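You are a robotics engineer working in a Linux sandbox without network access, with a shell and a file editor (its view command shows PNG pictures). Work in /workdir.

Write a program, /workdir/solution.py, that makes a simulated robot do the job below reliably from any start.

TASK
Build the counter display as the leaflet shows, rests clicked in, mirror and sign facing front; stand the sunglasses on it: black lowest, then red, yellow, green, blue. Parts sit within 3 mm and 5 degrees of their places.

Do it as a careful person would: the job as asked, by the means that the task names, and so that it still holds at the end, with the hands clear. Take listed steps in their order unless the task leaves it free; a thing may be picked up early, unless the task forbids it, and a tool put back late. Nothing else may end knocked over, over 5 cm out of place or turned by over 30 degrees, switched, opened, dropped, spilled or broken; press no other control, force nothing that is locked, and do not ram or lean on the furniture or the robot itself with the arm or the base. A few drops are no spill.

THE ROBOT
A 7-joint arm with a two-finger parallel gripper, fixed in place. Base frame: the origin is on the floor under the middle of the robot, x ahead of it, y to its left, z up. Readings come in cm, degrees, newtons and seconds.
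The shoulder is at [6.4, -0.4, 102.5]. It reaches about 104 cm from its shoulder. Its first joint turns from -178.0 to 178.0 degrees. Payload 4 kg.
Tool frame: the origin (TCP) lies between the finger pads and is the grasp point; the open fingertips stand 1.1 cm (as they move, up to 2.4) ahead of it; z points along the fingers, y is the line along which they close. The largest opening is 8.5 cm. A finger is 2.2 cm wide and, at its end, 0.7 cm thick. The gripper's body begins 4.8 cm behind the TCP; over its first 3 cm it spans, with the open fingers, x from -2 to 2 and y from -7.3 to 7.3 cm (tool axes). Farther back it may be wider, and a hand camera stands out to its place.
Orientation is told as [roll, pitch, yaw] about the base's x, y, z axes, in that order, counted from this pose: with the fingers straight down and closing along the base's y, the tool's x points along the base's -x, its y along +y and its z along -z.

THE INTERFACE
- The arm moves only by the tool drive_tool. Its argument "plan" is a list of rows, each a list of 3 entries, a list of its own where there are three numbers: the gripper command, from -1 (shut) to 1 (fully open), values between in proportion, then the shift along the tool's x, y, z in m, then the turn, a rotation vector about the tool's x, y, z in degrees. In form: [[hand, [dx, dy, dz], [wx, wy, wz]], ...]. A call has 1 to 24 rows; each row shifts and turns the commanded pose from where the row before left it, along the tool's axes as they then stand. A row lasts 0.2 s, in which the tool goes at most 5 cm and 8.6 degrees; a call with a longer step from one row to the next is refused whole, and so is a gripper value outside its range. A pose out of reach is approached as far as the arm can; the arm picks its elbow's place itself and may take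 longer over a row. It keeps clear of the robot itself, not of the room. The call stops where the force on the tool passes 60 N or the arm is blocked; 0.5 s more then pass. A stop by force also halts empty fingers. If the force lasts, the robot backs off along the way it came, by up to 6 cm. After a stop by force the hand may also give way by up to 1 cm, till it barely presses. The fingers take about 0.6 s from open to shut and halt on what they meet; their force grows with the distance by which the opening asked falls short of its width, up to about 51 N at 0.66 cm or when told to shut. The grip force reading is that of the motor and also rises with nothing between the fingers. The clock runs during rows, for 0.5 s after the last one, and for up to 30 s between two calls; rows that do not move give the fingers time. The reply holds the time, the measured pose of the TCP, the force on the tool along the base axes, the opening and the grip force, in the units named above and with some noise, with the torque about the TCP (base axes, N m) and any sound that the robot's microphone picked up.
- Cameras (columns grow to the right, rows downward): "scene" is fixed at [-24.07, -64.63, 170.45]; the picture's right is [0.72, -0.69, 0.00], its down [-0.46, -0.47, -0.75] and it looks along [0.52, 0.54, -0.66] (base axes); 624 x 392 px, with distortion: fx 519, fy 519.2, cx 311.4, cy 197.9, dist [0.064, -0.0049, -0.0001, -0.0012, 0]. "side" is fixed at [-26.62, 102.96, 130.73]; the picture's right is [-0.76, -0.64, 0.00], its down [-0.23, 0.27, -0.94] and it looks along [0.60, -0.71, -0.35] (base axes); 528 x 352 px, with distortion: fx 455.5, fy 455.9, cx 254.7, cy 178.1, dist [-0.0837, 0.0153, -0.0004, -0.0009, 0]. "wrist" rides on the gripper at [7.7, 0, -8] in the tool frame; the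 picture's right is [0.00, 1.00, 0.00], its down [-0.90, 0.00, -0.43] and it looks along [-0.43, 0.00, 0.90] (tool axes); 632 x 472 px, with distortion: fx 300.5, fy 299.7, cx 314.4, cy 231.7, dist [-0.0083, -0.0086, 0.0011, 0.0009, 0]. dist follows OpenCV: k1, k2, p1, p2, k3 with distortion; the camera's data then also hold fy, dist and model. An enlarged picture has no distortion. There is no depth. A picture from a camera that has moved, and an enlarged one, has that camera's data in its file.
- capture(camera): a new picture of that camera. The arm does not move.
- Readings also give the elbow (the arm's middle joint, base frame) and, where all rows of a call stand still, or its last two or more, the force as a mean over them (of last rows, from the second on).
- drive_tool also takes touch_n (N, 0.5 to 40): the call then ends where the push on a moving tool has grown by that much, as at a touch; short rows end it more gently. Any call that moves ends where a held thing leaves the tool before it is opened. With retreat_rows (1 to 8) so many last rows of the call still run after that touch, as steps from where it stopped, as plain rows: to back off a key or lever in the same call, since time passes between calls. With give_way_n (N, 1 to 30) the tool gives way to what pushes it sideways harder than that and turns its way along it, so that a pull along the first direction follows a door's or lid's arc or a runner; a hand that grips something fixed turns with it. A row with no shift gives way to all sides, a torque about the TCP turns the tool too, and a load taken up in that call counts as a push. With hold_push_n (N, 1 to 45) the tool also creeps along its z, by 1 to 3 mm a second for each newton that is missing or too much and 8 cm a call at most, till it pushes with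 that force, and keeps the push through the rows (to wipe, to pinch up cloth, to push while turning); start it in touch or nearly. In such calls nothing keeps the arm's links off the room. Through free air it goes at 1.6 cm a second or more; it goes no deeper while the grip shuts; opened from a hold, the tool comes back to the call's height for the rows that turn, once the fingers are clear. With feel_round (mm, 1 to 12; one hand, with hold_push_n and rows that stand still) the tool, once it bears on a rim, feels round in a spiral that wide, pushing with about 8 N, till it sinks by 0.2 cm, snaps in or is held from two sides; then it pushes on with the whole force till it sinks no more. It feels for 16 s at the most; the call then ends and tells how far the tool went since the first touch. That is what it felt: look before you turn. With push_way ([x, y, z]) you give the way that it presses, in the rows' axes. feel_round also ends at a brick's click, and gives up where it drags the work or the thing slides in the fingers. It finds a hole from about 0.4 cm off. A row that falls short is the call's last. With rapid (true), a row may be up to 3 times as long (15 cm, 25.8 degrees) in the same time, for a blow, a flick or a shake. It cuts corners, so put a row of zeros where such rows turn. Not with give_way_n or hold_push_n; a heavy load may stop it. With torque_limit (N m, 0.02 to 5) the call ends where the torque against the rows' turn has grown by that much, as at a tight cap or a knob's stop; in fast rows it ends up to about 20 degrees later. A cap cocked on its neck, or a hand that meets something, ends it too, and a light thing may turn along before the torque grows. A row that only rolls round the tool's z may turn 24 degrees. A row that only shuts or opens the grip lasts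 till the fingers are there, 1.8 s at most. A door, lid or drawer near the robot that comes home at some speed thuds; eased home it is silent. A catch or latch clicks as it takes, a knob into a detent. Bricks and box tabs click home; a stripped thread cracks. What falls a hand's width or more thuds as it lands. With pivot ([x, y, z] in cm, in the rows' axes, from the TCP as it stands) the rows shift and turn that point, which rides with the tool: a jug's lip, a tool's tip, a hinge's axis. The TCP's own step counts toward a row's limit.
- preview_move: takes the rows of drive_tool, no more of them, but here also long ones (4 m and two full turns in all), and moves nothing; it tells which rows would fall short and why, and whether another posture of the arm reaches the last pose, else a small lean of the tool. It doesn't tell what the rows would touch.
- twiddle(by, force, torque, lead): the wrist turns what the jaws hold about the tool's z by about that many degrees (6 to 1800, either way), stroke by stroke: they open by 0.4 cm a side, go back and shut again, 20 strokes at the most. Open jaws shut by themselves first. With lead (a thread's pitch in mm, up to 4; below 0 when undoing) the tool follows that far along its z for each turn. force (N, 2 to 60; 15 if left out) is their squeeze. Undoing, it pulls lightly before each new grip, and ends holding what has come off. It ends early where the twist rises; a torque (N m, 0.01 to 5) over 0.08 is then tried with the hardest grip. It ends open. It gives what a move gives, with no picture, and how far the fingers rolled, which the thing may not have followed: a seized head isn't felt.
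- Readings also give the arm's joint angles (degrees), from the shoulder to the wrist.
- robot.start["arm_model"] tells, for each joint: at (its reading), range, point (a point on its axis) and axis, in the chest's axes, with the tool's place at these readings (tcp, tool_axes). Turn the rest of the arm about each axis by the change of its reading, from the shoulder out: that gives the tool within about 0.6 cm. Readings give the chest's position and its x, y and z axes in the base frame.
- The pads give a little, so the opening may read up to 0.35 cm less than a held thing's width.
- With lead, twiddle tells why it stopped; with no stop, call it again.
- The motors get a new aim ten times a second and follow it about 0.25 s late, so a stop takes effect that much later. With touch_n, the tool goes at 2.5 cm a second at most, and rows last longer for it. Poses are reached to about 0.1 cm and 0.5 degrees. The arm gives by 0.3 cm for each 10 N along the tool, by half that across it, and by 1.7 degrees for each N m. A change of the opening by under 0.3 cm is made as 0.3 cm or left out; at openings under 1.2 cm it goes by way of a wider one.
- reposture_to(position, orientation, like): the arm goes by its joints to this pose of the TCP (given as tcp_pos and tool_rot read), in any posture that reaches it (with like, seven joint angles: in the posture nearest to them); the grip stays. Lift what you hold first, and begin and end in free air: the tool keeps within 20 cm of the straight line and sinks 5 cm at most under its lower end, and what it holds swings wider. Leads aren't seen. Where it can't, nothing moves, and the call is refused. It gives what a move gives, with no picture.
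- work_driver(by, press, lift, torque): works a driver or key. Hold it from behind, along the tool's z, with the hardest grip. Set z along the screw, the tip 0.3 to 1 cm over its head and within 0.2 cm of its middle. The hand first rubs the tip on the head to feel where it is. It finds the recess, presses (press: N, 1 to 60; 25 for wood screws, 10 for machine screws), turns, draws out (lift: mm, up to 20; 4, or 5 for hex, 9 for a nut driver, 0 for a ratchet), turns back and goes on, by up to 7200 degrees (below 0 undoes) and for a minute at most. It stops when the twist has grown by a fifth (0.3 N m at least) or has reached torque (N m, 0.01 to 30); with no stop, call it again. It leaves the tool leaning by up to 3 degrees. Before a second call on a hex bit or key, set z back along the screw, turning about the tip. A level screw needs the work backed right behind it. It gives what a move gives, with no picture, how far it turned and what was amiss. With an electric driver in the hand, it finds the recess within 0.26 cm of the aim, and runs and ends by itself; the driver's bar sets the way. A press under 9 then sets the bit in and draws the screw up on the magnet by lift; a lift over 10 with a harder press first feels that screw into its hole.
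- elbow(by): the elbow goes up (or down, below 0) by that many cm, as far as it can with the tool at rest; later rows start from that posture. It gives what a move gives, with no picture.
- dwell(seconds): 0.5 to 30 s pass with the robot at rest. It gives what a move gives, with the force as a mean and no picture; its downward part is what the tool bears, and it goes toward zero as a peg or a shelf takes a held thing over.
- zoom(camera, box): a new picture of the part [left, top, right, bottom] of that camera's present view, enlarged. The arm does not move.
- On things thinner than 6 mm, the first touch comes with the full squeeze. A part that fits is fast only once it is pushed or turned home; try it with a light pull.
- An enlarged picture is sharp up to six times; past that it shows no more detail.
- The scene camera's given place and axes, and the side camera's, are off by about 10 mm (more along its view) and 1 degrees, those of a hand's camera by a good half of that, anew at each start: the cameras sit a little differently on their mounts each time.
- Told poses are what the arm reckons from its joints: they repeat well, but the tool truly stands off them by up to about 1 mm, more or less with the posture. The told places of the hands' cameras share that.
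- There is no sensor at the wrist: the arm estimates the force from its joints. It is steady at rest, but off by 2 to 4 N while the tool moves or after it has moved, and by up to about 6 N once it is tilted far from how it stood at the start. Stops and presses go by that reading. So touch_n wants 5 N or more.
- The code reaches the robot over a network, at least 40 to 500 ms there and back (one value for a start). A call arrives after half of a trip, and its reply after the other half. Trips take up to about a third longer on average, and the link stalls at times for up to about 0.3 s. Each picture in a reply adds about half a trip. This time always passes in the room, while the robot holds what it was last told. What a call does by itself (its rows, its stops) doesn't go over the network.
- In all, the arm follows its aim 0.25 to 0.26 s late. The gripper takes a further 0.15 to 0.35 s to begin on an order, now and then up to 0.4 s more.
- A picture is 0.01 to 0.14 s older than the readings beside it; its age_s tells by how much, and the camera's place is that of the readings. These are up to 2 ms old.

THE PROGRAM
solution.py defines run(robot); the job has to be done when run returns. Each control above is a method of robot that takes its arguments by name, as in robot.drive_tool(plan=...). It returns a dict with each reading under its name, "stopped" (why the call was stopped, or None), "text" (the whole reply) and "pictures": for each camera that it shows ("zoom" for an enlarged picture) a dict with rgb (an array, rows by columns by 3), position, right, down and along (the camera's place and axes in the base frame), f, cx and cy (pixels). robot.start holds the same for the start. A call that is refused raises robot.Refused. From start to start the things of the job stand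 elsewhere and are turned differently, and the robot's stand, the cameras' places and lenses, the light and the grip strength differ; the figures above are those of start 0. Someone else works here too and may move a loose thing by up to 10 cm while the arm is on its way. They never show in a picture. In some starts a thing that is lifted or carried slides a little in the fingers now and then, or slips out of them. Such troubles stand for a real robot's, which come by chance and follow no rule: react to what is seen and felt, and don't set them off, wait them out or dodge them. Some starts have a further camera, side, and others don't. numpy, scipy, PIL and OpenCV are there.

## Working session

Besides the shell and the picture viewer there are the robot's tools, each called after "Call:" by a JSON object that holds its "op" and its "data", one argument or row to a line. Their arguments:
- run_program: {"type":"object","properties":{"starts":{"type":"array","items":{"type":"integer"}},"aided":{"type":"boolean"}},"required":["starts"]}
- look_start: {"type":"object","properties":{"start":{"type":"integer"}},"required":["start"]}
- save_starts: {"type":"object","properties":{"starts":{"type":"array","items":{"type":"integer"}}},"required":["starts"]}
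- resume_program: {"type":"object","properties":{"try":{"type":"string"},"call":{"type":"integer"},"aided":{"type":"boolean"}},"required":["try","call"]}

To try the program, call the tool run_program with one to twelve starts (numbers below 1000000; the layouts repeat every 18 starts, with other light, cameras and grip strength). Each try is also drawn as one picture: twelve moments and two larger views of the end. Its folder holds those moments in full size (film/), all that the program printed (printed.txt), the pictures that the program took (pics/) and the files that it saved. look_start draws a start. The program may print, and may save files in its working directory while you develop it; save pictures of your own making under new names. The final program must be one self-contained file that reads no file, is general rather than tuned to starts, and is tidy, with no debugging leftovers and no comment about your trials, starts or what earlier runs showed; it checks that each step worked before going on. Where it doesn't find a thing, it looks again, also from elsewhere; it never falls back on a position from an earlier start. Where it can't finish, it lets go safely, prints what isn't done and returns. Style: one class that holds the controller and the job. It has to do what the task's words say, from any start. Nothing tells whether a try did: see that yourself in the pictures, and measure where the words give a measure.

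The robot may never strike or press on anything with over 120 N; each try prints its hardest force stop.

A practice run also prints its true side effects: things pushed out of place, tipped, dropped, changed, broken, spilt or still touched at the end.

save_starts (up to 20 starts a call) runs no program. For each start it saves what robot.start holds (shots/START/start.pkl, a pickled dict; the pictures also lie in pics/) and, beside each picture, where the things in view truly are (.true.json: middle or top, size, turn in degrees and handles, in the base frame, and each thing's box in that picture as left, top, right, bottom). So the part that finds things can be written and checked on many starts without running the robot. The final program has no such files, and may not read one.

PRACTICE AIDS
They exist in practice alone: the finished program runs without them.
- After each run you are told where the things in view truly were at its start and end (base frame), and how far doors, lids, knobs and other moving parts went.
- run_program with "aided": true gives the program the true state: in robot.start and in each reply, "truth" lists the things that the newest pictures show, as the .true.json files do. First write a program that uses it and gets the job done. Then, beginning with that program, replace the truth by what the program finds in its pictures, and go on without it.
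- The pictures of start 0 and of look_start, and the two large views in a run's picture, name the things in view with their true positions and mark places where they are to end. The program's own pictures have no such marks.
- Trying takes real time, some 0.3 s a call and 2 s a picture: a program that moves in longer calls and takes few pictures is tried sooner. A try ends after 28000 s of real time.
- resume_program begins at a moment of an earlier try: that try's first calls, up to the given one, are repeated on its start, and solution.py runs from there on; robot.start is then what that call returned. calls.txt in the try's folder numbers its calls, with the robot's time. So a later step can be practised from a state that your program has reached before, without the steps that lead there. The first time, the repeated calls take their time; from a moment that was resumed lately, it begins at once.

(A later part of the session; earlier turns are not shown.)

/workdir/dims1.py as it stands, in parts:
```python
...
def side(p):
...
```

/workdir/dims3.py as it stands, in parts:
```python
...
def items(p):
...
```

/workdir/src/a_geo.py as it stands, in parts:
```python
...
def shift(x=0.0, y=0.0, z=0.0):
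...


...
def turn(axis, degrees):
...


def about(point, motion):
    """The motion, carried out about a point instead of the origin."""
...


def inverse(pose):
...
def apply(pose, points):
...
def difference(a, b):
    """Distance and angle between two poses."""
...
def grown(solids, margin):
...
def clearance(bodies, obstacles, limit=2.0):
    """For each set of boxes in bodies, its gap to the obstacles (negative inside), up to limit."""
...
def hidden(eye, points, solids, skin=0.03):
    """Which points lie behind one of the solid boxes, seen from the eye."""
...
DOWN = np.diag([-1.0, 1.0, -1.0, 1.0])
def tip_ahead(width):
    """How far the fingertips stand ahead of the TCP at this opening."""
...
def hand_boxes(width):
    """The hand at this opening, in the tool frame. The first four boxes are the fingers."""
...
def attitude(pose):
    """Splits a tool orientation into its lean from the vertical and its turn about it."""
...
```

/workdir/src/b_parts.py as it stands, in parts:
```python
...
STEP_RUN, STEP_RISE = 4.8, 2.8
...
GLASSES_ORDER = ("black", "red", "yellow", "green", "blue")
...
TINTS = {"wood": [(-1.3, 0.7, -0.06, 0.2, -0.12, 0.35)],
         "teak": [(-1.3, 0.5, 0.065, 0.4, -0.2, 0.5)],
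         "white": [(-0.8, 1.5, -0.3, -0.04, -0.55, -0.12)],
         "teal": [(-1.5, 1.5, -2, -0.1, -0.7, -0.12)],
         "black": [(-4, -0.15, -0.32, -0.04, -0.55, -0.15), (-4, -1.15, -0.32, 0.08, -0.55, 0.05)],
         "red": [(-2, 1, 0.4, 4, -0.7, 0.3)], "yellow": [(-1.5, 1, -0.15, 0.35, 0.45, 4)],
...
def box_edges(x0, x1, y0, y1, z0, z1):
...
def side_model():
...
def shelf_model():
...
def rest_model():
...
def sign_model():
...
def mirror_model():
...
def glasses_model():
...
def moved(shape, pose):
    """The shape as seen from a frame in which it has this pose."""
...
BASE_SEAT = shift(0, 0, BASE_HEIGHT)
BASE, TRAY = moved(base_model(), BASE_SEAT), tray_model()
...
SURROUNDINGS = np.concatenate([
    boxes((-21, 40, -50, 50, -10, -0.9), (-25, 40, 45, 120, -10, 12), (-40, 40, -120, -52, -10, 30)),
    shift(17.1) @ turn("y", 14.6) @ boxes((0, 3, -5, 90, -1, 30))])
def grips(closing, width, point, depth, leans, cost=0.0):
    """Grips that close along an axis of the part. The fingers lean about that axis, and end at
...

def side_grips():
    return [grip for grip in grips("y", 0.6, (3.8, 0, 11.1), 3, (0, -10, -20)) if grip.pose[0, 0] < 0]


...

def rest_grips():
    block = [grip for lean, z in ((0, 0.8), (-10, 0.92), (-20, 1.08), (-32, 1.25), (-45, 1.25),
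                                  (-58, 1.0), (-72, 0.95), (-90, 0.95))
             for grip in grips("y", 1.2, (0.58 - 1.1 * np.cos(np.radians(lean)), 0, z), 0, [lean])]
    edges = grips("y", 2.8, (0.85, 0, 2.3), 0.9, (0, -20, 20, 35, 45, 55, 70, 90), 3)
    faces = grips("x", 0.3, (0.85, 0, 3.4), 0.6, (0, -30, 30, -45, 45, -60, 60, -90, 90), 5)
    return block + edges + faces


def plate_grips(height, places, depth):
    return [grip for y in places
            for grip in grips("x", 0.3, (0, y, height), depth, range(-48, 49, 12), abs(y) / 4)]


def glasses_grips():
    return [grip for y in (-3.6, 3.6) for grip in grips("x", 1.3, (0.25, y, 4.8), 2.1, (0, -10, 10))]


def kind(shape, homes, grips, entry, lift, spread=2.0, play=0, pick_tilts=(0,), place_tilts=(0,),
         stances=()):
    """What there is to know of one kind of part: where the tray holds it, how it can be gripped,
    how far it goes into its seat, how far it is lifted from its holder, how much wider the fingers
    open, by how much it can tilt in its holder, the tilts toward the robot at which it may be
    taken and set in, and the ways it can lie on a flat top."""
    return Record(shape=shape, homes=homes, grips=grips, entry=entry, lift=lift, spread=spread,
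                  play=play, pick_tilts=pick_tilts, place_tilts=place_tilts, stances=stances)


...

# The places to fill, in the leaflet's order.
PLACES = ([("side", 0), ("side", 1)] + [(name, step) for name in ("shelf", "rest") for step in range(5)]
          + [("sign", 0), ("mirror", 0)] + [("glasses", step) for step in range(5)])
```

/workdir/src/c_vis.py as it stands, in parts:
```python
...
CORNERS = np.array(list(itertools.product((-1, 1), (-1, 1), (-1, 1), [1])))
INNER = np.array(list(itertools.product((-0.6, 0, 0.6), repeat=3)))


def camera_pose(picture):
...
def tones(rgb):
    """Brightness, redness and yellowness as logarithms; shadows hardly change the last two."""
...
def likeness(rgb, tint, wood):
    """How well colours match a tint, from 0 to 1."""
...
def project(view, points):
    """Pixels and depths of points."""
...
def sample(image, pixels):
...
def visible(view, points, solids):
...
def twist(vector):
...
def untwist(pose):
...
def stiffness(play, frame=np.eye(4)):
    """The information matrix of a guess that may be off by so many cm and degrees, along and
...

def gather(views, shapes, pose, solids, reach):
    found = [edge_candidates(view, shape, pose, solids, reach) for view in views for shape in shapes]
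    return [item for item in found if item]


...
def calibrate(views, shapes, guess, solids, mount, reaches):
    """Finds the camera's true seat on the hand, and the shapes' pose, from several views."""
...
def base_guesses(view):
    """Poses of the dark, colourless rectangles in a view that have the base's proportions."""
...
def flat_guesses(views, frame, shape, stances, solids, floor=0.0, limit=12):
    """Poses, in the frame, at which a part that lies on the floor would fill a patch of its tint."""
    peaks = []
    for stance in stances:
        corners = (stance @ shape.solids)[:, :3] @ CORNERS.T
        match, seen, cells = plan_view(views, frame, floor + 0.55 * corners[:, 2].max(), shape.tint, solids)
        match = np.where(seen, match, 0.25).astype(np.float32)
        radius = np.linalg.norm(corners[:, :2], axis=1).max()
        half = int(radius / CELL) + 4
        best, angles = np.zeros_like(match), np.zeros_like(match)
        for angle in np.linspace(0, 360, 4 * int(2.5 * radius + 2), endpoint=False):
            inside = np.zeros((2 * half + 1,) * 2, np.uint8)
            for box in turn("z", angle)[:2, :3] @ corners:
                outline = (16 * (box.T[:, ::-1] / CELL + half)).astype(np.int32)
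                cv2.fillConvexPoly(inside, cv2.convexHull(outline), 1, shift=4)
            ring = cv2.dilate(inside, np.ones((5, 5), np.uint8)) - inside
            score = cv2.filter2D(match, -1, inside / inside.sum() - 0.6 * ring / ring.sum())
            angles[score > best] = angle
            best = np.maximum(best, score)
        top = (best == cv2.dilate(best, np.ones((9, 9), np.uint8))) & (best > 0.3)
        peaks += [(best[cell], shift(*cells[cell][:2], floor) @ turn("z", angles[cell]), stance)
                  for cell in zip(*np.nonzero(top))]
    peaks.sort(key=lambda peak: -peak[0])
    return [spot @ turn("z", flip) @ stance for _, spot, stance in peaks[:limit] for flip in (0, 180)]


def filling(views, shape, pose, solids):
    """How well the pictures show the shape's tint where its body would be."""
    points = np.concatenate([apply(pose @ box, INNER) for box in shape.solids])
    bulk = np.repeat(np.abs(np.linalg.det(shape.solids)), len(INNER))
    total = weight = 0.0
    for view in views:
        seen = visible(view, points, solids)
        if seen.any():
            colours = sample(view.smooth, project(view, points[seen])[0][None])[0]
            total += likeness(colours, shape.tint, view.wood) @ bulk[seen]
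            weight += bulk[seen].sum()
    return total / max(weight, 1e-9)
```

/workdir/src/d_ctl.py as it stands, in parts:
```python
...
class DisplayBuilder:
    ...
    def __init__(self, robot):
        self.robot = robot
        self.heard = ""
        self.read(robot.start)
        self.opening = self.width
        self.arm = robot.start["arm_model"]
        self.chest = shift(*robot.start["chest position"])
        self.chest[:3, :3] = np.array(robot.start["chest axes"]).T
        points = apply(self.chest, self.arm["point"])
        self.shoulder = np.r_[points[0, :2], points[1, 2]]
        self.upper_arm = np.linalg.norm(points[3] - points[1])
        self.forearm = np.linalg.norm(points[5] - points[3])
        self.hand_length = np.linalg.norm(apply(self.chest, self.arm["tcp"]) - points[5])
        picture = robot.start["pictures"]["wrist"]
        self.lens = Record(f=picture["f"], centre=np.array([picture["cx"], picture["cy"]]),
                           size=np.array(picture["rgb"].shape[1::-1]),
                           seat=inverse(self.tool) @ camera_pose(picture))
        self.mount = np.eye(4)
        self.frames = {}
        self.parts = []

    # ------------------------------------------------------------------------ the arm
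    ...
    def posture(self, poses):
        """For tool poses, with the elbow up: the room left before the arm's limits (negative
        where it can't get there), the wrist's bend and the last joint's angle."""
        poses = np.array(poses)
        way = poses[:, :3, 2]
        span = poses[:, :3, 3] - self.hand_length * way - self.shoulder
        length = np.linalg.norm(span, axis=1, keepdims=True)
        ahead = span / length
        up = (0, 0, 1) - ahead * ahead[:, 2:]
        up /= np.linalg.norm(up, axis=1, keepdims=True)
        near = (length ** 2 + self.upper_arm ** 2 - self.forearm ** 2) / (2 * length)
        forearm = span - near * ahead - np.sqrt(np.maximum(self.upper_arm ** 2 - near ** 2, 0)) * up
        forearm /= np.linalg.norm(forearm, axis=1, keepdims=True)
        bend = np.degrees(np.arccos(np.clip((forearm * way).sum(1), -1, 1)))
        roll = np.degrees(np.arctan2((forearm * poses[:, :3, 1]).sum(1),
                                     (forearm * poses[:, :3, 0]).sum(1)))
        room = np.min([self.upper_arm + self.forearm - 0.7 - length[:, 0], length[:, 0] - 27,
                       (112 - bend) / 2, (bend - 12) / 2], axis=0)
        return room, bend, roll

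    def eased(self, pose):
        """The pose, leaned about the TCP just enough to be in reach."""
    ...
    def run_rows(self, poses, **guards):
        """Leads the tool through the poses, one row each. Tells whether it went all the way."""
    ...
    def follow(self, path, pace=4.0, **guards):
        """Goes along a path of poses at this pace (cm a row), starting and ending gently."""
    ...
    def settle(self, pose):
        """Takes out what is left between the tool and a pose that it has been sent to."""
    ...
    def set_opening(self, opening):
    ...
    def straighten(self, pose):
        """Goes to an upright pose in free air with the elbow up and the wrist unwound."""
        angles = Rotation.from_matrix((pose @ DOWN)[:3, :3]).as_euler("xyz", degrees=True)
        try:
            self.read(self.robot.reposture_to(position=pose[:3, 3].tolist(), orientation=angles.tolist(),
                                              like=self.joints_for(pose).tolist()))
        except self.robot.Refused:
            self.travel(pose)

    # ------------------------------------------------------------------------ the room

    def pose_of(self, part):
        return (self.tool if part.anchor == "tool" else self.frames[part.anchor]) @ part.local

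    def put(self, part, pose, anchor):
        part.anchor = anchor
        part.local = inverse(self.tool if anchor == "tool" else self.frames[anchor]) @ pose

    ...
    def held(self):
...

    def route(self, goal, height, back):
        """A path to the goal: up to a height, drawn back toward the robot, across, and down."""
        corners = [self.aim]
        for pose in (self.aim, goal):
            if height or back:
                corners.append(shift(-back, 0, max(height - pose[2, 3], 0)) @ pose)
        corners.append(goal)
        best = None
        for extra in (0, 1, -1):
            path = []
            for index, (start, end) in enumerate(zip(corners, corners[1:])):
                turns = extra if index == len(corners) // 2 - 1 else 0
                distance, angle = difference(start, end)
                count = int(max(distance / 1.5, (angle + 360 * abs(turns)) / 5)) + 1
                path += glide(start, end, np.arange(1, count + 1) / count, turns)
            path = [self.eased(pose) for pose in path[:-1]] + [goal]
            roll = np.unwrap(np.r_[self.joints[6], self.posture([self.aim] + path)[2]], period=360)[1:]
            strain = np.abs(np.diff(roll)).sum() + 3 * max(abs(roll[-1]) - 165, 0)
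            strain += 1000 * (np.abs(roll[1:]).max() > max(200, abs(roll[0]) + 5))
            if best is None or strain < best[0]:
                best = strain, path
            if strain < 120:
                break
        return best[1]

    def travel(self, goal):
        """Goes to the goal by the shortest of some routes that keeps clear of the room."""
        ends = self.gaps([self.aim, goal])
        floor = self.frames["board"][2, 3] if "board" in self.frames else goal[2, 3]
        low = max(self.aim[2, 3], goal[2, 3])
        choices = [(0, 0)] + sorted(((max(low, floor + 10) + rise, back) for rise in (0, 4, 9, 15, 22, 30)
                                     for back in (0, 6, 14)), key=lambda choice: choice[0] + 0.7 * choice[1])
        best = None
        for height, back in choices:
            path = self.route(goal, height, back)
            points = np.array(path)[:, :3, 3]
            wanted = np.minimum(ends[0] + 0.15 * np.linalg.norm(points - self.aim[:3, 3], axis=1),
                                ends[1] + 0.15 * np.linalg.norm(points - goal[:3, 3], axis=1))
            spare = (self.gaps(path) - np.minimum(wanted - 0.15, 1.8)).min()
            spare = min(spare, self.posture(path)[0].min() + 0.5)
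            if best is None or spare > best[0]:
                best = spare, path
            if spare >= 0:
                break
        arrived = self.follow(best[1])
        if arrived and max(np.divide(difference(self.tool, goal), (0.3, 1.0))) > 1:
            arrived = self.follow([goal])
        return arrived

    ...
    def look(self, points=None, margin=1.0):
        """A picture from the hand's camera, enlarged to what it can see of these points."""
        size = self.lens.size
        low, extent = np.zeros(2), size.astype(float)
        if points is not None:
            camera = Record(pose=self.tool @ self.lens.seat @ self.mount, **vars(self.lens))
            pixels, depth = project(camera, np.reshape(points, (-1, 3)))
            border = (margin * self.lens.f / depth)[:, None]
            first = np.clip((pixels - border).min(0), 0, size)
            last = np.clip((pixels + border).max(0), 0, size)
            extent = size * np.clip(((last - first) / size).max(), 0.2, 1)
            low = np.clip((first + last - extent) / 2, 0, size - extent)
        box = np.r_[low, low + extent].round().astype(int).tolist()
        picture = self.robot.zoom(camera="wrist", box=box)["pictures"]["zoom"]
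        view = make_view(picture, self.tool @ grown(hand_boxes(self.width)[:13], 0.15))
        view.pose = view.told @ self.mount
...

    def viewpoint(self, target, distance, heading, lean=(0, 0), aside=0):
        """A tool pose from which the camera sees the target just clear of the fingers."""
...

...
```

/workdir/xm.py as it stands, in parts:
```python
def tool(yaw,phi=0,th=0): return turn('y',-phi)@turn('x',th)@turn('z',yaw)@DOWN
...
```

```bash
cd /workdir && python3 - <<'EOF'
p='src/c_vis.py'; s=open(p).read()
s=s.replace('''INNER = np.array(list(itertools.product((-0.6, 0, 0.6), repeat=3)))
''','''INNER = np.array(list(itertools.product((-0.6, 0, 0.6), repeat=3)))
RIMS = np.linspace(*box_edges(-1, 1, -1, 1, -1, 1).swapaxes(0, 1), 9).reshape(-1, 3)
''')
s=s.replace('''    return [spot @ turn("z", flip) @ stance for _, spot, stance in peaks[:limit] for flip in (0, 180)]
''','''    return [[spot @ turn("z", flip) @ stance for flip in (0, 180)] for _, spot, stance in peaks[:limit]]


def tint_at(view, points, tint):
    if not len(points):
        return np.zeros(0)
    return likeness(sample(view.smooth, project(view, points)[0][None])[0], tint, view.wood)


def surplus(views, shape, pose, rival, solids):
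    """The evidence for a pose against a rival: the tint where only this pose would show the part."""
    points = np.concatenate([apply(pose @ box, RIMS) for box in grown(shape.solids, -0.06)])
    score = 0.0
    for view in views:
        eye = view.pose[:3, 3]
        own = visible(view, points, solids) & ~hidden(eye, 2 * points - eye, rival @ shape.solids, -0.07)
        score += (tint_at(view, points[own], shape.tint) - 0.5).sum()
    return score
''')
s=s.replace('''        if seen.any():
            colours = sample(view.smooth, project(view, points[seen])[0][None])[0]
            total += likeness(colours, shape.tint, view.wood) @ bulk[seen]
            weight += bulk[seen].sum()
''','''        total += tint_at(view, points[seen], shape.tint) @ bulk[seen]
        weight += bulk[seen].sum()
''')
s=s.replace('''def gather(''','''def level_stiffness(play, shape, pose):
    """The same, with the play counted along level axes through the middle of the shape."""
    middle = apply(pose, shape.edges.reshape(-1, 3)).mean(0)
    return stiffness(play, inverse(pose) @ shift(*middle))


def gather(''')
open(p,'w').write(s)

p='src/b_parts.py'; s=open(p).read()
i=s.index('def side_grips'); j=s.index('def rest_grips')
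s=s[:i]+'''def watched(choices, ends):
    """Makes those grips dearer in which the hand's camera sees neither of the part's ends."""
    for grip in choices:
        x, _, z = apply(inverse(grip.pose), ends).T
        bearing = np.degrees(np.arctan2(7.7 - x, z + 8))
        grip.cost += 0 if ((bearing > -8) & (bearing < 29)).any() else 4
    return choices


def side_grips():
    return [grip for grip in grips("y", 0.6, (3.8, 0, 11.1), 3, (0, -10, -20)) if grip.pose[0, 0] < 0]


def shelf_grips():
    return watched([grip for y in (0, -2.5, 2.5, -5, 5) for lean in range(-40, 41, 10)
                    for grip in grips("x", 3, (0, y, 0.22 + 1.1 * abs(np.sin(np.radians(lean)))), 0,
                                      [lean], abs(y) / 3)], [(0, -8.2, 0.9), (0, 8.2, 0.9)])


'''+s[j:]
i=s.index('def plate_grips'); j=s.index('def glasses_grips')
s=s[:i]+'''def plate_grips(half, height, places):
    return watched([grip for y in places
                    for grip in grips("x", 0.3, (0, y, height), 1.5, range(-48, 49, 12), abs(y) / 4)],
                   [(0, -half, height), (0, half, height)])


'''+s[j:]
i=s.index('def kind('); j=s.index('# The places to fill')
s=s[:i]+'''def kind(shape, grips, entry, caught, lift, homes=(), stances=(), spread=1.6, play=0, nose=0,
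         pick_tilts=(0,), place_tilts=(0,), slack=(0.05, 0.05, 0.03, 0.2, 0.2, 0.3)):
    """What there is to know of one kind of part.

    entry, caught: the heights over its seat at which it meets the seat, and is safely in it.
    lift: how far it is drawn up from where it was taken; spread: how much wider the fingers open.
    homes: its places in the tray's holders; stances: the ways it can lie on a flat top.
    play: how far it tilts in its holder; nose: the height of the point that enters its seat first.
    pick_tilts, place_tilts: the tilts toward the robot at which it may be taken and set in.
    slack: how far it can move in its seat.
    """
    return Record(**locals())


ROW = range(-15, 10, 6)
KINDS = {
    "side": kind(side_model(), side_grips(), entry=1.1, caught=0.8, lift=2.0, spread=2.0,
                 homes=[shift(-0.2, y, 0.1) for y in (13.7, -13.7)], slack=(0.1, 0.05, 0.03, 0.7, 0.1, 0.2)),
    "shelf": kind(shelf_model(), shelf_grips(), entry=1.0, caught=0.75, lift=1.6, stances=[np.eye(4)]),
    "rest": kind(rest_model(), rest_grips(), entry=0.7, caught=0.5, lift=1.6,
                 homes=[shift(x, -38, 0.9) for x in ROW],
                 stances=[shift(-1.8, 0, 1) @ turn("y", 90), shift(1.8, 0, 1) @ turn("y", -90)]),
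    "sign": kind(sign_model(), plate_grips(7, 3.4, (0, -2.5, 2.5, -5, 5)), entry=1.1, caught=0.85, lift=1.8,
                 homes=[shift(14.5, 28, 0.1)], spread=2.0, play=3, pick_tilts=(0, 3, 6, 9, 12),
                 slack=(0.05, 0.15, 0.03, 0.2, 2, 0.3)),
    "mirror": kind(mirror_model(), plate_grips(9.5, 11, (0, -3, 3, -5.5, 5.5, -7.8, 7.8)), entry=3.4,
                   caught=2.2, lift=2.8, homes=[shift(14.5, -28.5, 0.1)], spread=2.0, play=2, nose=1,
                   pick_tilts=(0, 2, 4, 6), place_tilts=(0, 2, 4, 7, 10), slack=(0.05, 0.1, 0.03, 0.2, 1, 0.3)),
    "glasses": kind(glasses_model(), glasses_grips(), entry=1.9, caught=0.4, lift=2.6, play=6,
                    homes=[shift(x - 0.3, -25.2, 0) @ turn("y", 4) for x in ROW], pick_tilts=(2, 6),
                    place_tilts=(3, 8, 14, 19, 23), slack=(0.15, 0.3, 0.05, 0.5, 3, 1.5))}

'''+s[j:]
open(p,'w').write(s)

p='src/d_ctl.py'; s=open(p).read()
s=s.replace('''        self.frames = {}
        self.parts = []
''','''        self.wood = None
        self.tray = None
        self.room = np.zeros((0, 4, 4))
        self.parts = []
        for name, number in PLACES:
            colour = GLASSES_ORDER[number] if name == "glasses" else None
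            shape = Record(**vars(KINDS[name].shape))
            shape.tint = TINTS.get(colour, shape.tint)
            self.parts.append(Record(name=name, colour=colour, kind=KINDS[name], shape=shape,
                                     pose=None, place=None, failed=[]))
        self.held = None
        self.built = {}
''')
s=s.replace('''        forearm = span - near * ahead - np.sqrt(np.maximum(self.upper_arm ** 2 - near ** 2, 0)) * up
''','''        elbow = near * ahead + np.sqrt(np.maximum(self.upper_arm ** 2 - near ** 2, 0)) * up
        forward = (elbow * span)[:, :2].sum(1) / np.linalg.norm(span[:, :2], axis=1)
        forearm = span - elbow
''').replace("(112 - bend) / 2, (bend - 12) / 2]","(112 - bend) / 2, (bend - 12) / 2, forward - 3]")
i=s.index('    # ------------------------------------------------------------------------ the room'); j=s.index('    def route(')
s=s[:i]+'''    def lift(self, height, **guards):
        return self.follow([self.eased(shift(0, 0, height) @ self.aim)], **guards)

    def unload(self, free):
        """Backs off until the tool bears no more than it did in free air."""
        for _ in range(4):
            load = self.force[2] - free[2]
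            if load < 3.5:
                break
            self.lift((load - 1) / 24, pace=0.5)

    # ------------------------------------------------------------------------ the room

    def pose_of(self, part):
        """A part's pose is kept in the tray's frame, or in the tool's while it is held."""
        return (self.tool if part is self.held else self.tray) @ part.pose

    def put(self, part, pose):
        part.pose = inverse(self.tool if part is self.held else self.tray) @ pose

    def solids(self, without=None):
        """The boxes of all things whose place is known, but for one part."""
        if self.tray is None:
            return self.room
        return np.concatenate([self.room, self.tray @ TRAY.solids, self.tray @ BASE.solids]
                              + [self.pose_of(part) @ part.shape.solids for part in self.parts
                                 if part.pose is not None and part is not without])

    def gaps(self, poses, limit=2.0):
        """How far the hand, and what it holds, would be from everything else at these poses."""
        body = hand_boxes(max(self.width, self.opening))
        if self.held:
            body = np.concatenate([body, self.held.pose @ self.held.shape.solids])
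        return clearance(np.array(poses)[:, None] @ body, self.solids(self.held), limit)

'''+s[j:]
s=s.replace('''self.frames["board"][2, 3] if "board" in self.frames else goal[2, 3]''','''(goal if self.tray is None else self.tray)[2, 3]''')
s=s.replace("[:13], 0.15))","[:13], 0.15), self.wood)")
i=s.index('    def viewpoint(')
s=s[:i]
open(p,'w').write(s)
EOF
cat > src/e_job.py <<'EOF'
    def look_from(self, target, extent, distance, heading, lean=(0, 0)):
        """Takes the camera to a free place at this distance from a point of the tray's frame, with
        about this lean of the tool, and pictures a box of this half size round the point."""
        sight = np.radians(7)
        spot = self.lens.seat[:3, 3] + distance * np.array([-np.sin(sight), 0, np.cos(sight)])
        changes = sorted(itertools.product(range(-40, 41, 5), repeat=2), key=np.linalg.norm)
        poses = np.array([turn("x", lean[0] + a) @ turn("y", lean[1] + b) @ turn("z", heading) @ DOWN
                          for a, b in changes])
        poses[:, :3, 3] = apply(self.tray, target) - poses[:, :3, :3] @ spot
        merit = np.minimum(self.posture(poses)[0], 1) + self.gaps(poses, 3)
        self.travel(poses[np.argmax(merit.round(1))])
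        return self.look(apply(self.tray, target + CORNERS[:, :3] * extent))

    def overview(self):
        """Pictures of the whole tray, each zone from two sides."""
        zones = (((-2, -31, 1), (19, 12, 2), 36, -270, (-8, 5)), ((0, 0, 2), (16, 12, 1), 40, -270, (-15, -10)),
                 ((-2, -31, 1), (19, 12, 2), 36, -180, (5, -22)), ((-2, 29, 1), (19, 13, 1), 36, -180, (0, -25)),
                 ((-2, 29, 1), (19, 13, 1), 36, -90, (8, 12)), ((0, 0, 2), (16, 12, 1), 40, -90, (15, -10)))
        return [self.look_from(*zone) for zone in zones]

    def set_tray(self, pose):
        self.tray = shift(*pose[:3, 3]) @ turn("z", np.degrees(np.arctan2(pose[1, 0], pose[0, 0])))

    def find_tray(self):
        """Looks for the base from high up, from one place after another. Gives the view."""
        height = self.shoulder[2] + 10
        self.lift(max(height + 4 - self.tool[2, 3], 0))
        self.straighten(shift(46, 10, height + 3) @ turn("z", -180) @ DOWN)
        for x, y in ((52, 10), (52, -12), (52, 32), (62, 10), (42, 20)):
            self.travel(self.eased(shift(x, y, height) @ turn("z", -180) @ turn("y", 20) @ DOWN))
            view = self.look()
            prior = stiffness([3, 3, 3, 0.3, 0.3, 5])
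            fits = [fit([view], [BASE], guess @ inverse(BASE_SEAT), prior, view.hand, 1.5)
                    for guess in base_guesses(view)]
            best = max(fits, key=lambda found: found.support, default=None)
            if best and best.support > 0.5:
                self.set_tray(best.pose)
                return view
        return None

    def survey(self):
        """Finds the tray, learns its colour and the camera's true seat, and finds the parts."""
        first = self.find_tray()
        if first is None:
            return False
        self.room = self.tray @ SURROUNDINGS
        for name, known in KINDS.items():
            for part, home in zip([part for part in self.parts if part.name == name], known.homes):
                part.pose = home
        views = self.overview()
        grid = np.array(list(itertools.product(range(-16, 16), range(-39, 40), [0])))
        colours = []
        for view in views:
            points = apply(self.tray, grid)
            points = points[visible(view, points, grown(self.solids(), 0.02) - shift(0, 0, 0.1) + np.eye(4))]
            colours.append(tones(sample(view.smooth, project(view, points)[0][None])[0]))
        self.wood = np.median(np.concatenate(colours), axis=0)
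        for view in views + [first]:
            view.wood = self.wood
        for shapes, reaches in (([BASE], (1.6, 1.0, 0.6, 0.3)), ([BASE, TRAY], (0.3, 0.15, 0.1))):
            pose, self.mount, support = calibrate(views + [first], shapes, self.tray, self.solids(),
                                                  self.mount, reaches)
            self.set_tray(pose)
        self.room = self.tray @ SURROUNDINGS
        self.take_stock(views)
        return support > 0.4

    def sighting(self, views, part, pose, play, reach=0.5):
        """Fits a part to the pictures near a pose; play counts along level axes."""
        return fit(views, [part.shape], pose, level_stiffness(play, part.shape, pose),
                   self.solids(part), reach)

    def recognise(self, views, part, pose, reach=0.5):
        """Takes the part to be near this pose if the pictures bear that out."""
        tilt = 1.5 if part.name in ("glasses", "mirror", "sign") else 0.5
        found = self.sighting(views, part, pose, (0.4, 0.4, 0.08, 0.5, tilt, 3), reach)
        good = found.support > 0.36 and found.count >= 20
        if good:
            self.put(part, found.pose)
        return good

    def free_homes(self, part):
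        others = [other.pose for other in self.parts
                  if other.name == part.name and other.pose is not None and other is not self.held]
        return [home for home in part.kind.homes
                if all(difference(home, pose)[0] > 1 for pose in others)]

    def take_stock(self, views):
        """Checks where the loose parts are, and searches the pictures for those that are not."""
        loose = [part for part in self.parts if part.place is None and part is not self.held]
        gone = [part for part in loose
                if part.pose is not None and not self.recognise(views, part, self.pose_of(part))]
        for part in gone:
            part.pose = None
        for part in loose:
            if part.pose is None:
                any(self.recognise(views, part, self.tray @ home) for home in self.free_homes(part))
        for name in KINDS:
            missing = [part for part in loose if part.name == name and part.pose is None]
            if missing:
                self.search(views, missing)

    def search(self, views, missing):
        """Looks for parts of one kind that lie somewhere on the tray."""
        part = missing[0]
        standing = np.concatenate([self.tray @ BASE.solids] + [
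            self.pose_of(other) @ other.shape.solids for other in self.parts if other.pose is not None])
        finds = []
        for pair in flat_guesses(views, self.tray, part.shape, part.kind.stances, standing,
                                 limit=len(missing) + 7):
            pair = [self.sighting(views, part, self.tray @ pose, (0.6, 0.6, 0.08, 0.3, 0.3, 8), 0.6)
                    for pose in pair]
            merits = [found.support + surplus(views, part.shape, found.pose, rival.pose, standing) / 40
                      for found, rival in (pair, pair[::-1])]
            found = pair[int(np.argmax(merits))]
            found.filling = filling(views, part.shape, found.pose, standing)
            if found.support > 0.4 and found.filling > 0.7:
                finds.append(found)
        taken = np.zeros((0, 4, 4))
        for found in sorted(finds, key=lambda found: -found.support - found.filling):
            body = found.pose @ part.shape.solids
            if missing and clearance(body[None], taken)[0] > -0.4:
                self.put(missing.pop(), found.pose)
                taken = np.concatenate([taken, body])

    def outline(self, part, pose):
        return (pose @ part.shape.solids)[:, :3] @ CORNERS.T

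    def look_at(self, part, *poses, margin=1.5):
        """A picture enlarged to the part at these poses."""
        return self.look(np.concatenate([self.outline(part, pose).swapaxes(1, 2) for pose in poses]), margin)

    def track_display(self, view, hosts, without):
        """Fits the base with all that stands on it to a picture, and then the hosts one by one."""
        shapes = [BASE] + [moved(part.shape, part.pose) for part in self.built.values() if part is not without]
        prior = stiffness((0.25, 0.25, 0.06, 0.03, 0.03, 0.3))
        found = fit([view], shapes, self.tray, prior, self.solids(), 0.5)
        if found.support < 0.35 or found.count < 30:
            return False
        self.set_tray(found.pose)
        for host in hosts:
            pose = self.pose_of(host)
            found = fit([view], [host.shape], pose, stiffness(host.kind.slack), self.solids(host), 0.3)
            if found.support > 0.4:
                self.put(host, found.pose)
        return True

    def track_held(self, view):
        """Fits the held part to a picture: it may have slid along the pads or turned between them."""
        part = self.held
        loose = 3 if part.name == "glasses" else 1
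        prior = stiffness((0.3, 0.06 * loose, 0.2, 0.7 * loose, 2, 0.7 * loose), inverse(part.pose))
        found = fit([view], [part.shape], self.pose_of(part), prior, self.solids(part), 0.5)
        if found.support > 0.3:
            self.put(part, found.pose)
        return found.support > 0.3

    # ------------------------------------------------------------------------ planning

    def hosts(self, place):
        """The parts that carry the part of this place."""
        name, number = place
        if name in ("rest", "glasses"):
            return [self.built["shelf", number]]
        return [self.built["side", side] for side in (0, 1)] if name in ("shelf", "mirror") else []

    def seat(self, place):
        """Where the part of this place belongs, in the tray's frame."""
        name, number = place
        if name == "side":
            return BASE_SEAT @ shift(0.9, (8.2, -8.2)[number], -1.1)
        if name == "sign":
            return BASE_SEAT @ shift(-13.4, 0, -1.1)
        if name in ("rest", "glasses"):
            return self.hosts(place)[0].pose @ shift(-0.1 if name == "rest" else -0.6, 0, 0.9)
        point = (12, 0, 15.2) if name == "mirror" else (STEP_RUN * number - 10.6, 0, STEP_RISE * number + 2.7)
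        left, right = (apply(side.pose, point) for side in self.hosts(place))
        return shift(*(left + right) / 2) @ turn("z", np.degrees(np.arctan2(*(left - right)[:2] * (-1, 1))))

    def tool_for(self, part, grip, tilt, placing):
        """The tool's pose in the part's frame. A part that is set in tilts with the hand; one that
        is taken tilts as far as its holder lets it, and the pads make up the rest."""
        if placing:
            return about((0, 0, part.kind.nose), turn("y", -tilt)) @ grip.pose
        play = min(tilt, part.kind.play)
        return turn("y", -play) @ about(grip.contact, turn("y", play - tilt)) @ grip.pose

    def access(self, part, pose, tilts=(0,), placing=False):
        """For each grip of the part at this pose of the tray's frame: what it costs to have the
        hand there (infinite where it can't be), and the tilt to use."""
        known, obstacles = part.kind, self.solids(part)
        tools = self.tray @ pose @ np.array([self.tool_for(part, grip, tilt, placing)
                                             for grip in known.grips for tilt in tilts])
        rise = known.entry + 0.6 if placing else known.lift
        poses = np.stack([tools, tools @ shift(0, 0, -2.5), shift(0, 0, rise) @ tools], 1)
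        room, _, roll = (value.reshape(-1, 3) for value in self.posture(poses.reshape(-1, 4, 4)))
        costs = (np.tile(np.subtract(tilts, tilts[0]), len(known.grips)) / 1.5
                 + np.maximum(1 - room.min(1), 0) + np.maximum(np.abs(roll[:, 0]) - 155, 0) / 8)
        costs[room.min(1) < 0] = np.inf
        widths = np.repeat([grip.width for grip in known.grips], len(tilts))
        for width in set(widths):
            chosen = (widths == width) & np.isfinite(costs)
            if chosen.any():
                bodies = poses[chosen].reshape(-1, 1, 4, 4) @ hand_boxes(width + (0.9 if placing else known.spread))
                fingers, rest = (clearance(body, obstacles, 1.0).reshape(-1, 3).min(1)
                                 for body in (bodies[:, :4], bodies[:, 4:]))
                costs[chosen] += np.where((fingers < 0.03) | (rest < 0.2), np.inf,
                                          15 * np.maximum(0.25 - fingers, 0) + 8 * (1 - rest))
        costs = costs.reshape(len(known.grips), -1)
        return costs.min(1), np.array(tilts)[costs.argmin(1)]

    def stages(self, part):
        """Poses at which a part can be set down to be gripped anew."""
        poses = [home @ turn("z", flip) for home in self.free_homes(part)
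                 for flip in ((0, 180) if part.name == "rest" else (0,))]
        obstacles = grown(self.solids(part), 0.01)
        spots = [shift(x, y, 0) for y in (29, 25, 33) for x in (-3, -9, 3)]
        for spot in spots if part.kind.stances else []:
            lying = [spot @ turn("z", yaw) @ stance for yaw in range(0, 360, 45) for stance in part.kind.stances]
            bodies = (shift(0, 0, 0.6) @ self.tray @ np.array(lying))[:, None] @ part.shape.solids
            free = clearance(bodies, obstacles) > 0.5
            if free.mean() > 0.7:
                return poses + list(itertools.compress(lying, free))
        return poses

    def plan(self, part, place, staged):
        """The first move of the cheapest way to bring a part to its place, or None."""
        known = part.kind
        own = np.array([grip.cost + 6 * sum(grip is other for other in part.failed) for grip in known.grips])
        taking, pick_tilts = self.access(part, part.pose, known.pick_tilts)
        stages = [None] + (self.stages(part) if staged else [])
        setting = [self.access(part, self.seat(place), known.place_tilts, True)]
        setting += [self.access(part, pose) for pose in stages[1:]]
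        costs = np.array([cost for cost, _ in setting])
        if part.name == "rest":
            costs[0] += [0 if grip.width == 1.2 and grip.pose[2, 2] < -0.8 else 25 for grip in known.grips]
        onward = np.r_[0, np.full(len(stages) - 1, np.inf)]
        for _ in range(2):
            hops = (own + costs[:, None] + costs).min(2) + 12 + onward
            onward[1:] = hops.min(1)[1:]
        totals = own + taking + costs + onward[:, None]
        stage, grip = np.unravel_index(np.argmin(totals), totals.shape)
        if not np.isfinite(totals[stage, grip]):
            return None
        return Record(part=part, grip=known.grips[grip], cost=totals[stage, grip], pick_tilt=pick_tilts[grip],
                      place_tilt=setting[stage][1][grip], stage=stages[stage], place=None if stage else place)

    def choose(self, place):
        """The best next move toward filling a place."""
        name, number = place
        parts = [self.built[place]] if place in self.built else [
            part for part in self.parts if part.name == name and part.place is None
            and part.pose is not None and part.colour in (None, GLASSES_ORDER[number])]
        for staged in (False, True):
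            moves = [move for move in (self.plan(part, place, staged) for part in parts) if move]
            best = min(moves, key=lambda move: move.cost, default=None)
            if best and (staged or best.cost < 25 or name != "rest"):
                return best
        return None

    # ------------------------------------------------------------------------ handling

    def pick(self, move):
        """Takes the part and draws it clear. Tells whether it is in the hand."""
        part, grip = move.part, move.grip
        hold = self.tool_for(part, grip, move.pick_tilt, False)
        expected = self.pose_of(part)
        self.opening = grip.width + part.kind.spread
        if not self.travel(self.eased(expected @ hold @ shift(0, 0, -5.5))):
            return False
        if not self.recognise([self.look_at(part, expected)], part, expected, 0.7):
            part.pose = None
            return False
        if max(np.divide(difference(expected, self.pose_of(part)), (0.6, 5))) > 1:
            return False
        goal, free = self.pose_of(part) @ hold, self.force
        path = [self.eased(goal @ shift(0, 0, -back)) for back in (4.5, 2.5, 0)]
        if self.follow(path, pace=0.8, touch_n=10):
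            self.settle(goal)
        self.unload(free)
        if difference(self.tool, goal)[0] < 0.45:
            self.set_opening(0.0)
        if self.opening == 0 and abs(self.width - grip.width + 0.05) < 0.2 + 0.2 * grip.width:
            self.take_over(part, grip)
            if self.lift(part.kind.lift, pace=0.5, touch_n=14):
                return True
        part.failed.append(grip)
        self.let_go(part, grip)
        return False

    def take_over(self, part, grip):
        """Counts the part as held: flat between the pads, and along them where it was seen."""
        offset = untwist(inverse(self.tool) @ self.pose_of(part) @ grip.pose)
        self.held, part.pose = part, twist(offset * (1, 0, 1, 0, 1, 0)) @ inverse(grip.pose)
        self.built.pop(part.place, None)
        part.place = None

    def release(self, opening):
        part = self.held
        if part:
            pose, self.held = self.pose_of(part), None
            self.put(part, pose)
        self.set_opening(opening)

    def let_go(self, part, grip):
        """Opens the fingers and draws them off the part."""
        self.release(grip.width + 1.1)
        self.follow([self.eased(self.aim @ shift(0, 0, -back)) for back in (2.5, 5)], pace=0.8, touch_n=12)

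    def goal_of(self, move):
        return self.tray @ (self.seat(move.place) if move.place else move.stage)

    def carry_pose(self, move, height):
        """The tool's pose with the held part at this height over its goal."""
        tilt = about((0, 0, move.part.kind.nose), turn("y", -move.place_tilt))
        return shift(0, 0, height) @ self.goal_of(move) @ tilt @ inverse(move.part.pose)

    def height_left(self, move):
        return self.tool[2, 3] - self.carry_pose(move, 0)[2, 3]

    def line_up(self, move, heights):
        """Brings the held part over its goal, by sight of both. Tells whether it is still held."""
        part = move.part
        for height in heights:
            if not self.travel(self.eased(self.carry_pose(move, part.kind.entry + height))) and self.stopped:
                return False
            view = self.look_at(part, self.pose_of(part), self.goal_of(move), margin=2 + height)
            if not self.track_held(view) and self.width < move.grip.width - 0.25:
                return False
            if move.place:
                self.track_display(view, self.hosts(move.place), part)
        return True

    def lower(self, move, feel):
        """Lowers the part until it bears on something. Gives the force in free air."""
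        entry = move.part.kind.entry
        self.follow([self.carry_pose(move, entry + 0.5)], pace=0.6)
        self.settle(self.carry_pose(move, entry + 0.5))
        free = self.force
        self.follow([self.carry_pose(move, -0.25)], pace=0.3, touch_n=7)
        if feel and self.height_left(move) > move.part.kind.caught:
            self.run_rows([self.aim] * 3, hold_push_n=9, feel_round=3.5,
                          push_way=(-self.aim[2, :3]).tolist())
        return free

    def press(self, free, limit):
        """Presses down, harder and harder, until something clicks."""
        for _ in range(8):
            load = self.force[2] - free[2]
            if "snap" in self.heard or load > limit - 3:
                break
            self.lift(-min(0.6, (limit - load) / 24), pace=0.3)
        return "snap" in self.heard

    def set_upright(self, move):
        """Loosens the grip so that the part slides home, and pushes it upright if it went in tilted."""
        part, grip = move.part, move.grip
        tilt = np.radians(move.place_tilt)
        contact = apply(self.pose_of(part), grip.contact)
        push = apply(self.goal_of(move), grip.contact) - contact
        self.release(grip.width + 0.7 + 2.2 * np.tan(tilt))
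        if move.place_tilt > 3:
            self.follow([shift(*push[:2], 0) @ self.aim], pace=0.3, touch_n=8)
        self.put(part, self.goal_of(move))

    def insert(self, move):
        """Sets the held part into its place or on its stage, and lets go of it."""
        part, grip = move.part, move.grip
        for attempt in range(4):
            if not self.line_up(move, (0.6,) if attempt else (2.2, 0.6)):
                self.held, part.pose = None, None
                self.set_opening(3.0)
                return False
            self.heard = ""
            free = self.lower(move, feel=attempt > 0)
            if self.height_left(move) < part.kind.caught:
                break
            self.unload(free)
            if attempt < 3:
                self.lift(0.8, pace=0.5)
        if move.place and part.name == "rest":
            part.clicked = self.press(free, 42)
        self.unload(free)
        self.set_upright(move)
        if move.place_tilt > 3:
            self.lift(2.5, pace=0.6)
        self.let_go(part, grip)
        if move.place:
            self.built[move.place], part.place = part, move.place
        return True

    def push_home(self, part):
        """Presses a rest that stands in its socket with the shut fingertips until it clicks."""
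        tips = self.pose_of(part) @ shift(-0.5, 0, 1.9 + tip_ahead(0))
        self.opening = 0.0
        choices = [tips @ turn("z", heading) @ DOWN for heading in (180, 0)]
        goal = max(choices, key=lambda pose: self.gaps([shift(0, 0, 3) @ pose])[0])
        self.travel(shift(0, 0, 3) @ goal)
        self.heard, free = "", self.force
        self.follow([shift(0, 0, -0.3) @ goal], pace=0.4, touch_n=8)
        part.clicked = self.press(free, 54)
        self.unload(free)
        self.lift(4)

    def seated(self, place, views):
        """Tells whether the pictures show the part of this place in its seat."""
        part, seat = self.built[place], self.tray @ self.seat(place)
        finds = [self.sighting(views, part, shift(0, 0, rise) @ seat, (0.3, 0.3, 0.25, 2, 2, 2))
                 for rise in (0, 0.7 * part.kind.entry)]
        found = max(finds, key=lambda found: found.support)
        if found.support < 0.33:
            return False
        self.put(part, found.pose)
        middle = part.shape.edges.reshape(-1, 3).mean(0)
        distance = np.linalg.norm(apply(found.pose, middle) - apply(seat, middle))
        limits = (0.45, 7) if part.name == "glasses" else (0.28, 3.5)
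        if distance > limits[0] or difference(found.pose, seat)[1] > limits[1]:
            return False
        self.put(part, fit(views, [part.shape], seat, stiffness(part.kind.slack), self.solids(part), 0.3).pose)
        return True

    def check(self, place):
        """Looks at a part that has just been set in, and presses a rest that has not clicked."""
        part = self.built[place]
        if part.name == "rest" and not part.clicked:
            self.push_home(part)
        view = self.look_at(part, self.pose_of(part), margin=3)
        self.track_display(view, self.hosts(place), part)
        return self.seated(place, [view])

    # ------------------------------------------------------------------------ the job

    def fill(self, place):
        """Brings a part into a place, with as many tries as it takes, within reason."""
        searches = 0
        for _ in range(10):
            move = self.choose(place)
            if move is None:
                searches += 1
                if searches > 2:
                    break
                self.take_stock(self.overview())
            elif self.pick(move) and self.insert(move) and move.place and self.check(place):
                return True
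        return False

    def build(self):
        """Does the job. Gives what is left undone."""
        if not self.survey():
            return PLACES
        for index, place in enumerate(PLACES):
            if not self.fill(place):
                return PLACES[index:]
        return []

    def finish(self):
        """Draws the hand clear of the work."""
        self.release(max(self.opening, 3.0))
        self.lift(6)
        if self.tray is not None:
            self.travel(self.eased(self.tray @ shift(-8, 0, 38) @ turn("z", attitude(self.aim)[1]) @ DOWN))


def run(robot):
    builder = DisplayBuilder(robot)
    undone = builder.build()
    builder.finish()
    if undone:
        print("Not done:", ", ".join(f"{name} {number + 1}" for name, number in undone))
EOF
cat > build.sh <<'EOF'
#!/bin/bash
cd /workdir; cat src/a_geo.py src/b_parts.py src/c_vis.py src/d_ctl.py src/e_job.py "$@" > solution.py; python3 -c "import solution"
EOF
cat > devhook.py <<'EOF'


import pickle, time, traceback
np.set_printoptions(precision=2,suppress=True,linewidth=170)
def P6(T): return '[%.2f %.2f %.2f | %.1f %.1f %.1f]'%(*T[:3,3],*Rotation.from_matrix(T[:3,:3]).as_euler('xyz',degrees=True))
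LOG=open('log.txt','w')
def log(*a): print(*a,file=LOG,flush=True)
_fit=fit; LAST=[]
def fit(*a,**k):
    r=_fit(*a,**k); LAST.append(r); del LAST[:-5]; return r
class Dev(DisplayBuilder):
    n=0; calls=0; notes=[]
    def state(s): return dict(tray=s.tray,mount=s.mount,wood=s.wood,room=s.room,opening=s.opening,parts=[(p.name,p.colour,p.pose,p.place,p is s.held) for p in s.parts])
    def look(s,*a,**k):
        v=super().look(*a,**k); Dev.n+=1; v.n=Dev.n
        pickle.dump(dict(rgb=v.rgb,told=v.told,f=v.f,centre=v.centre,tool=s.tool,width=s.width,**s.state()),open('v%03d.pkl'%Dev.n,'wb'))
        log('   v%d t%.0f'%(Dev.n,s.last['t']),'q',s.joints.round().astype(int),'w',s.width)
        return v
    def read(s,r):
        super().read(r); s.last=r
        if r.get('stopped') or s.fell_short or 'heard' in r.get('text',''): log('   ! t%.1f'%r['t'],r['tcp_pos'],r['force'],'w',r['width'],[l[:130] for l in r['text'].split('\n') if l.startswith(('stop','out','heard','fel'))])
    def survey(s):
        r=super().survey(); log('tray',P6(s.tray),'mount',P6(s.mount),'wood',s.wood,r); return r
    def take_stock(s,views):
        super().take_stock(views)
        for p in s.parts:
            if p.place is None: log('  stock',p.name,p.colour or '',None if p.pose is None else P6(p.pose))
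    def choose(s,place):
        t=time.time(); m=super().choose(place); pickle.dump(s.state(),open('s_%.0f.pkl'%s.last['t'],'wb'))
        if m: log('MOVE t%.1f'%s.last['t'],place,'from',P6(m.part.pose),'grip',m.grip.width,m.grip.contact,'dir',m.grip.pose[:3,2],'cam',m.grip.pose[:3,0].round(),'tilts',m.pick_tilt,m.place_tilt,'cost %.1f'%m.cost,'' if m.place else 'stage '+P6(m.stage),'%.1fs'%(time.time()-t))
        else: log('NO MOVE',place); Dev.notes.append('nomove %s%d'%place)
        return m
    def recognise(s,views,part,pose,reach=.5):
        r=super().recognise(views,part,pose,reach)
        if len(views)==1: log('   seen',r,'%.2f %d'%(LAST[-1].support,LAST[-1].count),P6(inverse(pose)@LAST[-1].pose))
        return r
    def pick(s,m):
        r=super().pick(m); log('   picked',r,'w',s.width,'F',s.force)
        if not r: Dev.notes.append('nopick %s t%.0f'%(m.part.name,s.last['t']))
        return r
    def track_held(s,v):
        a=s.held.pose; r=super().track_held(v); log('   held',r,'%.2f %d'%(LAST[-1].support,LAST[-1].count),P6(inverse(a)@s.held.pose)); return r
    def track_display(s,v,hosts,without):
        a=s.tray; h=[p.pose for p in hosts]; r=super().track_display(v,hosts,without); f=LAST[-1-len(hosts)*r]
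        log('   disp',r,'%.2f %d'%(f.support,f.count),P6(inverse(a)@s.tray),*[P6(inverse(q)@p.pose) for q,p in zip(h,hosts)]); return r
    def lower(s,m,feel):
        f=super().lower(m,feel); log('   lowered left %.2f'%s.height_left(m),'F',s.force-f,'lat',(s.tool-s.carry_pose(m,0))[:2,3])
        if feel: Dev.notes.append('retry %s t%.0f'%(m.part.name,s.last['t']))
        return f
    def press(s,free,limit):
        z=s.tool[2,3]; r=super().press(free,limit); log('   press',r,'F',s.force-free,'dz %.2f'%(s.tool[2,3]-z))
        if not r: Dev.notes.append('noclick t%.0f'%s.last['t'])
        return r
    def seated(s,place,views):
        r=super().seated(place,views); seat=s.tray@s.seat(place); F=LAST[-3:-1] if r else LAST[-2:]
        log('   seated',r,*['%.2f %d %s'%(f.support,f.count,P6(inverse(seat)@f.pose)) for f in F])
        if not r: Dev.notes.append('unseated %s%d t%.0f'%(*place,s.last['t']))
        return r
DisplayBuilder=Dev; _run=run
def run(robot):
    t=time.time()
    try: _run(robot)
    except Exception: log(traceback.format_exc()); print(traceback.format_exc()[-600:])
    print('notes',Dev.notes,'real %.0f'%(time.time()-t))
EOF
./build.sh devhook.py; rm -f log.txt; grep -h -i "width\|w " runs/012_start0/printed.txt | head -8
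```

```text
at [64.48, 29.78, 78.94] [10.3, 29.6, -84.8] F [1.5, 0.9, 3.0] w 1.88 []
grip [64.4, 29.77, 78.94] [9.7, 29.7, -85.3] F [0.8, 1.1, 3.6] w 0.32 []
up [64.4, 29.86, 79.3] [9.7, 28.7, -85.3] F [1.9, 3.0, -3.7] w 0.32 []
up [64.39, 29.9, 79.7] [9.8, 28.6, -85.0] F [2.2, 3.9, -4.6] w 0.29 []
up [64.44, 29.71, 80.49] [10.4, 29.6, -84.8] F [0.9, 1.3, 1.5] w 0.29 []
in [37.04, 1.74, 80.22] [0.2, 29.8, -90.0] F [1.6, 0.6, 4.1] w 0.29 ['stopped in row 7: the force on the tool changed by as much a']
rel [36.99, 1.79, 80.23] [0.2, 29.8, -90.0] F [1.8, 0.4, 2.6] w 1.19 []
grip [64.22, -21.01, 86.2] [5.9, 0.0, -90.0] F [-6.9, 1.3, 2.8] w 0.35 []
```

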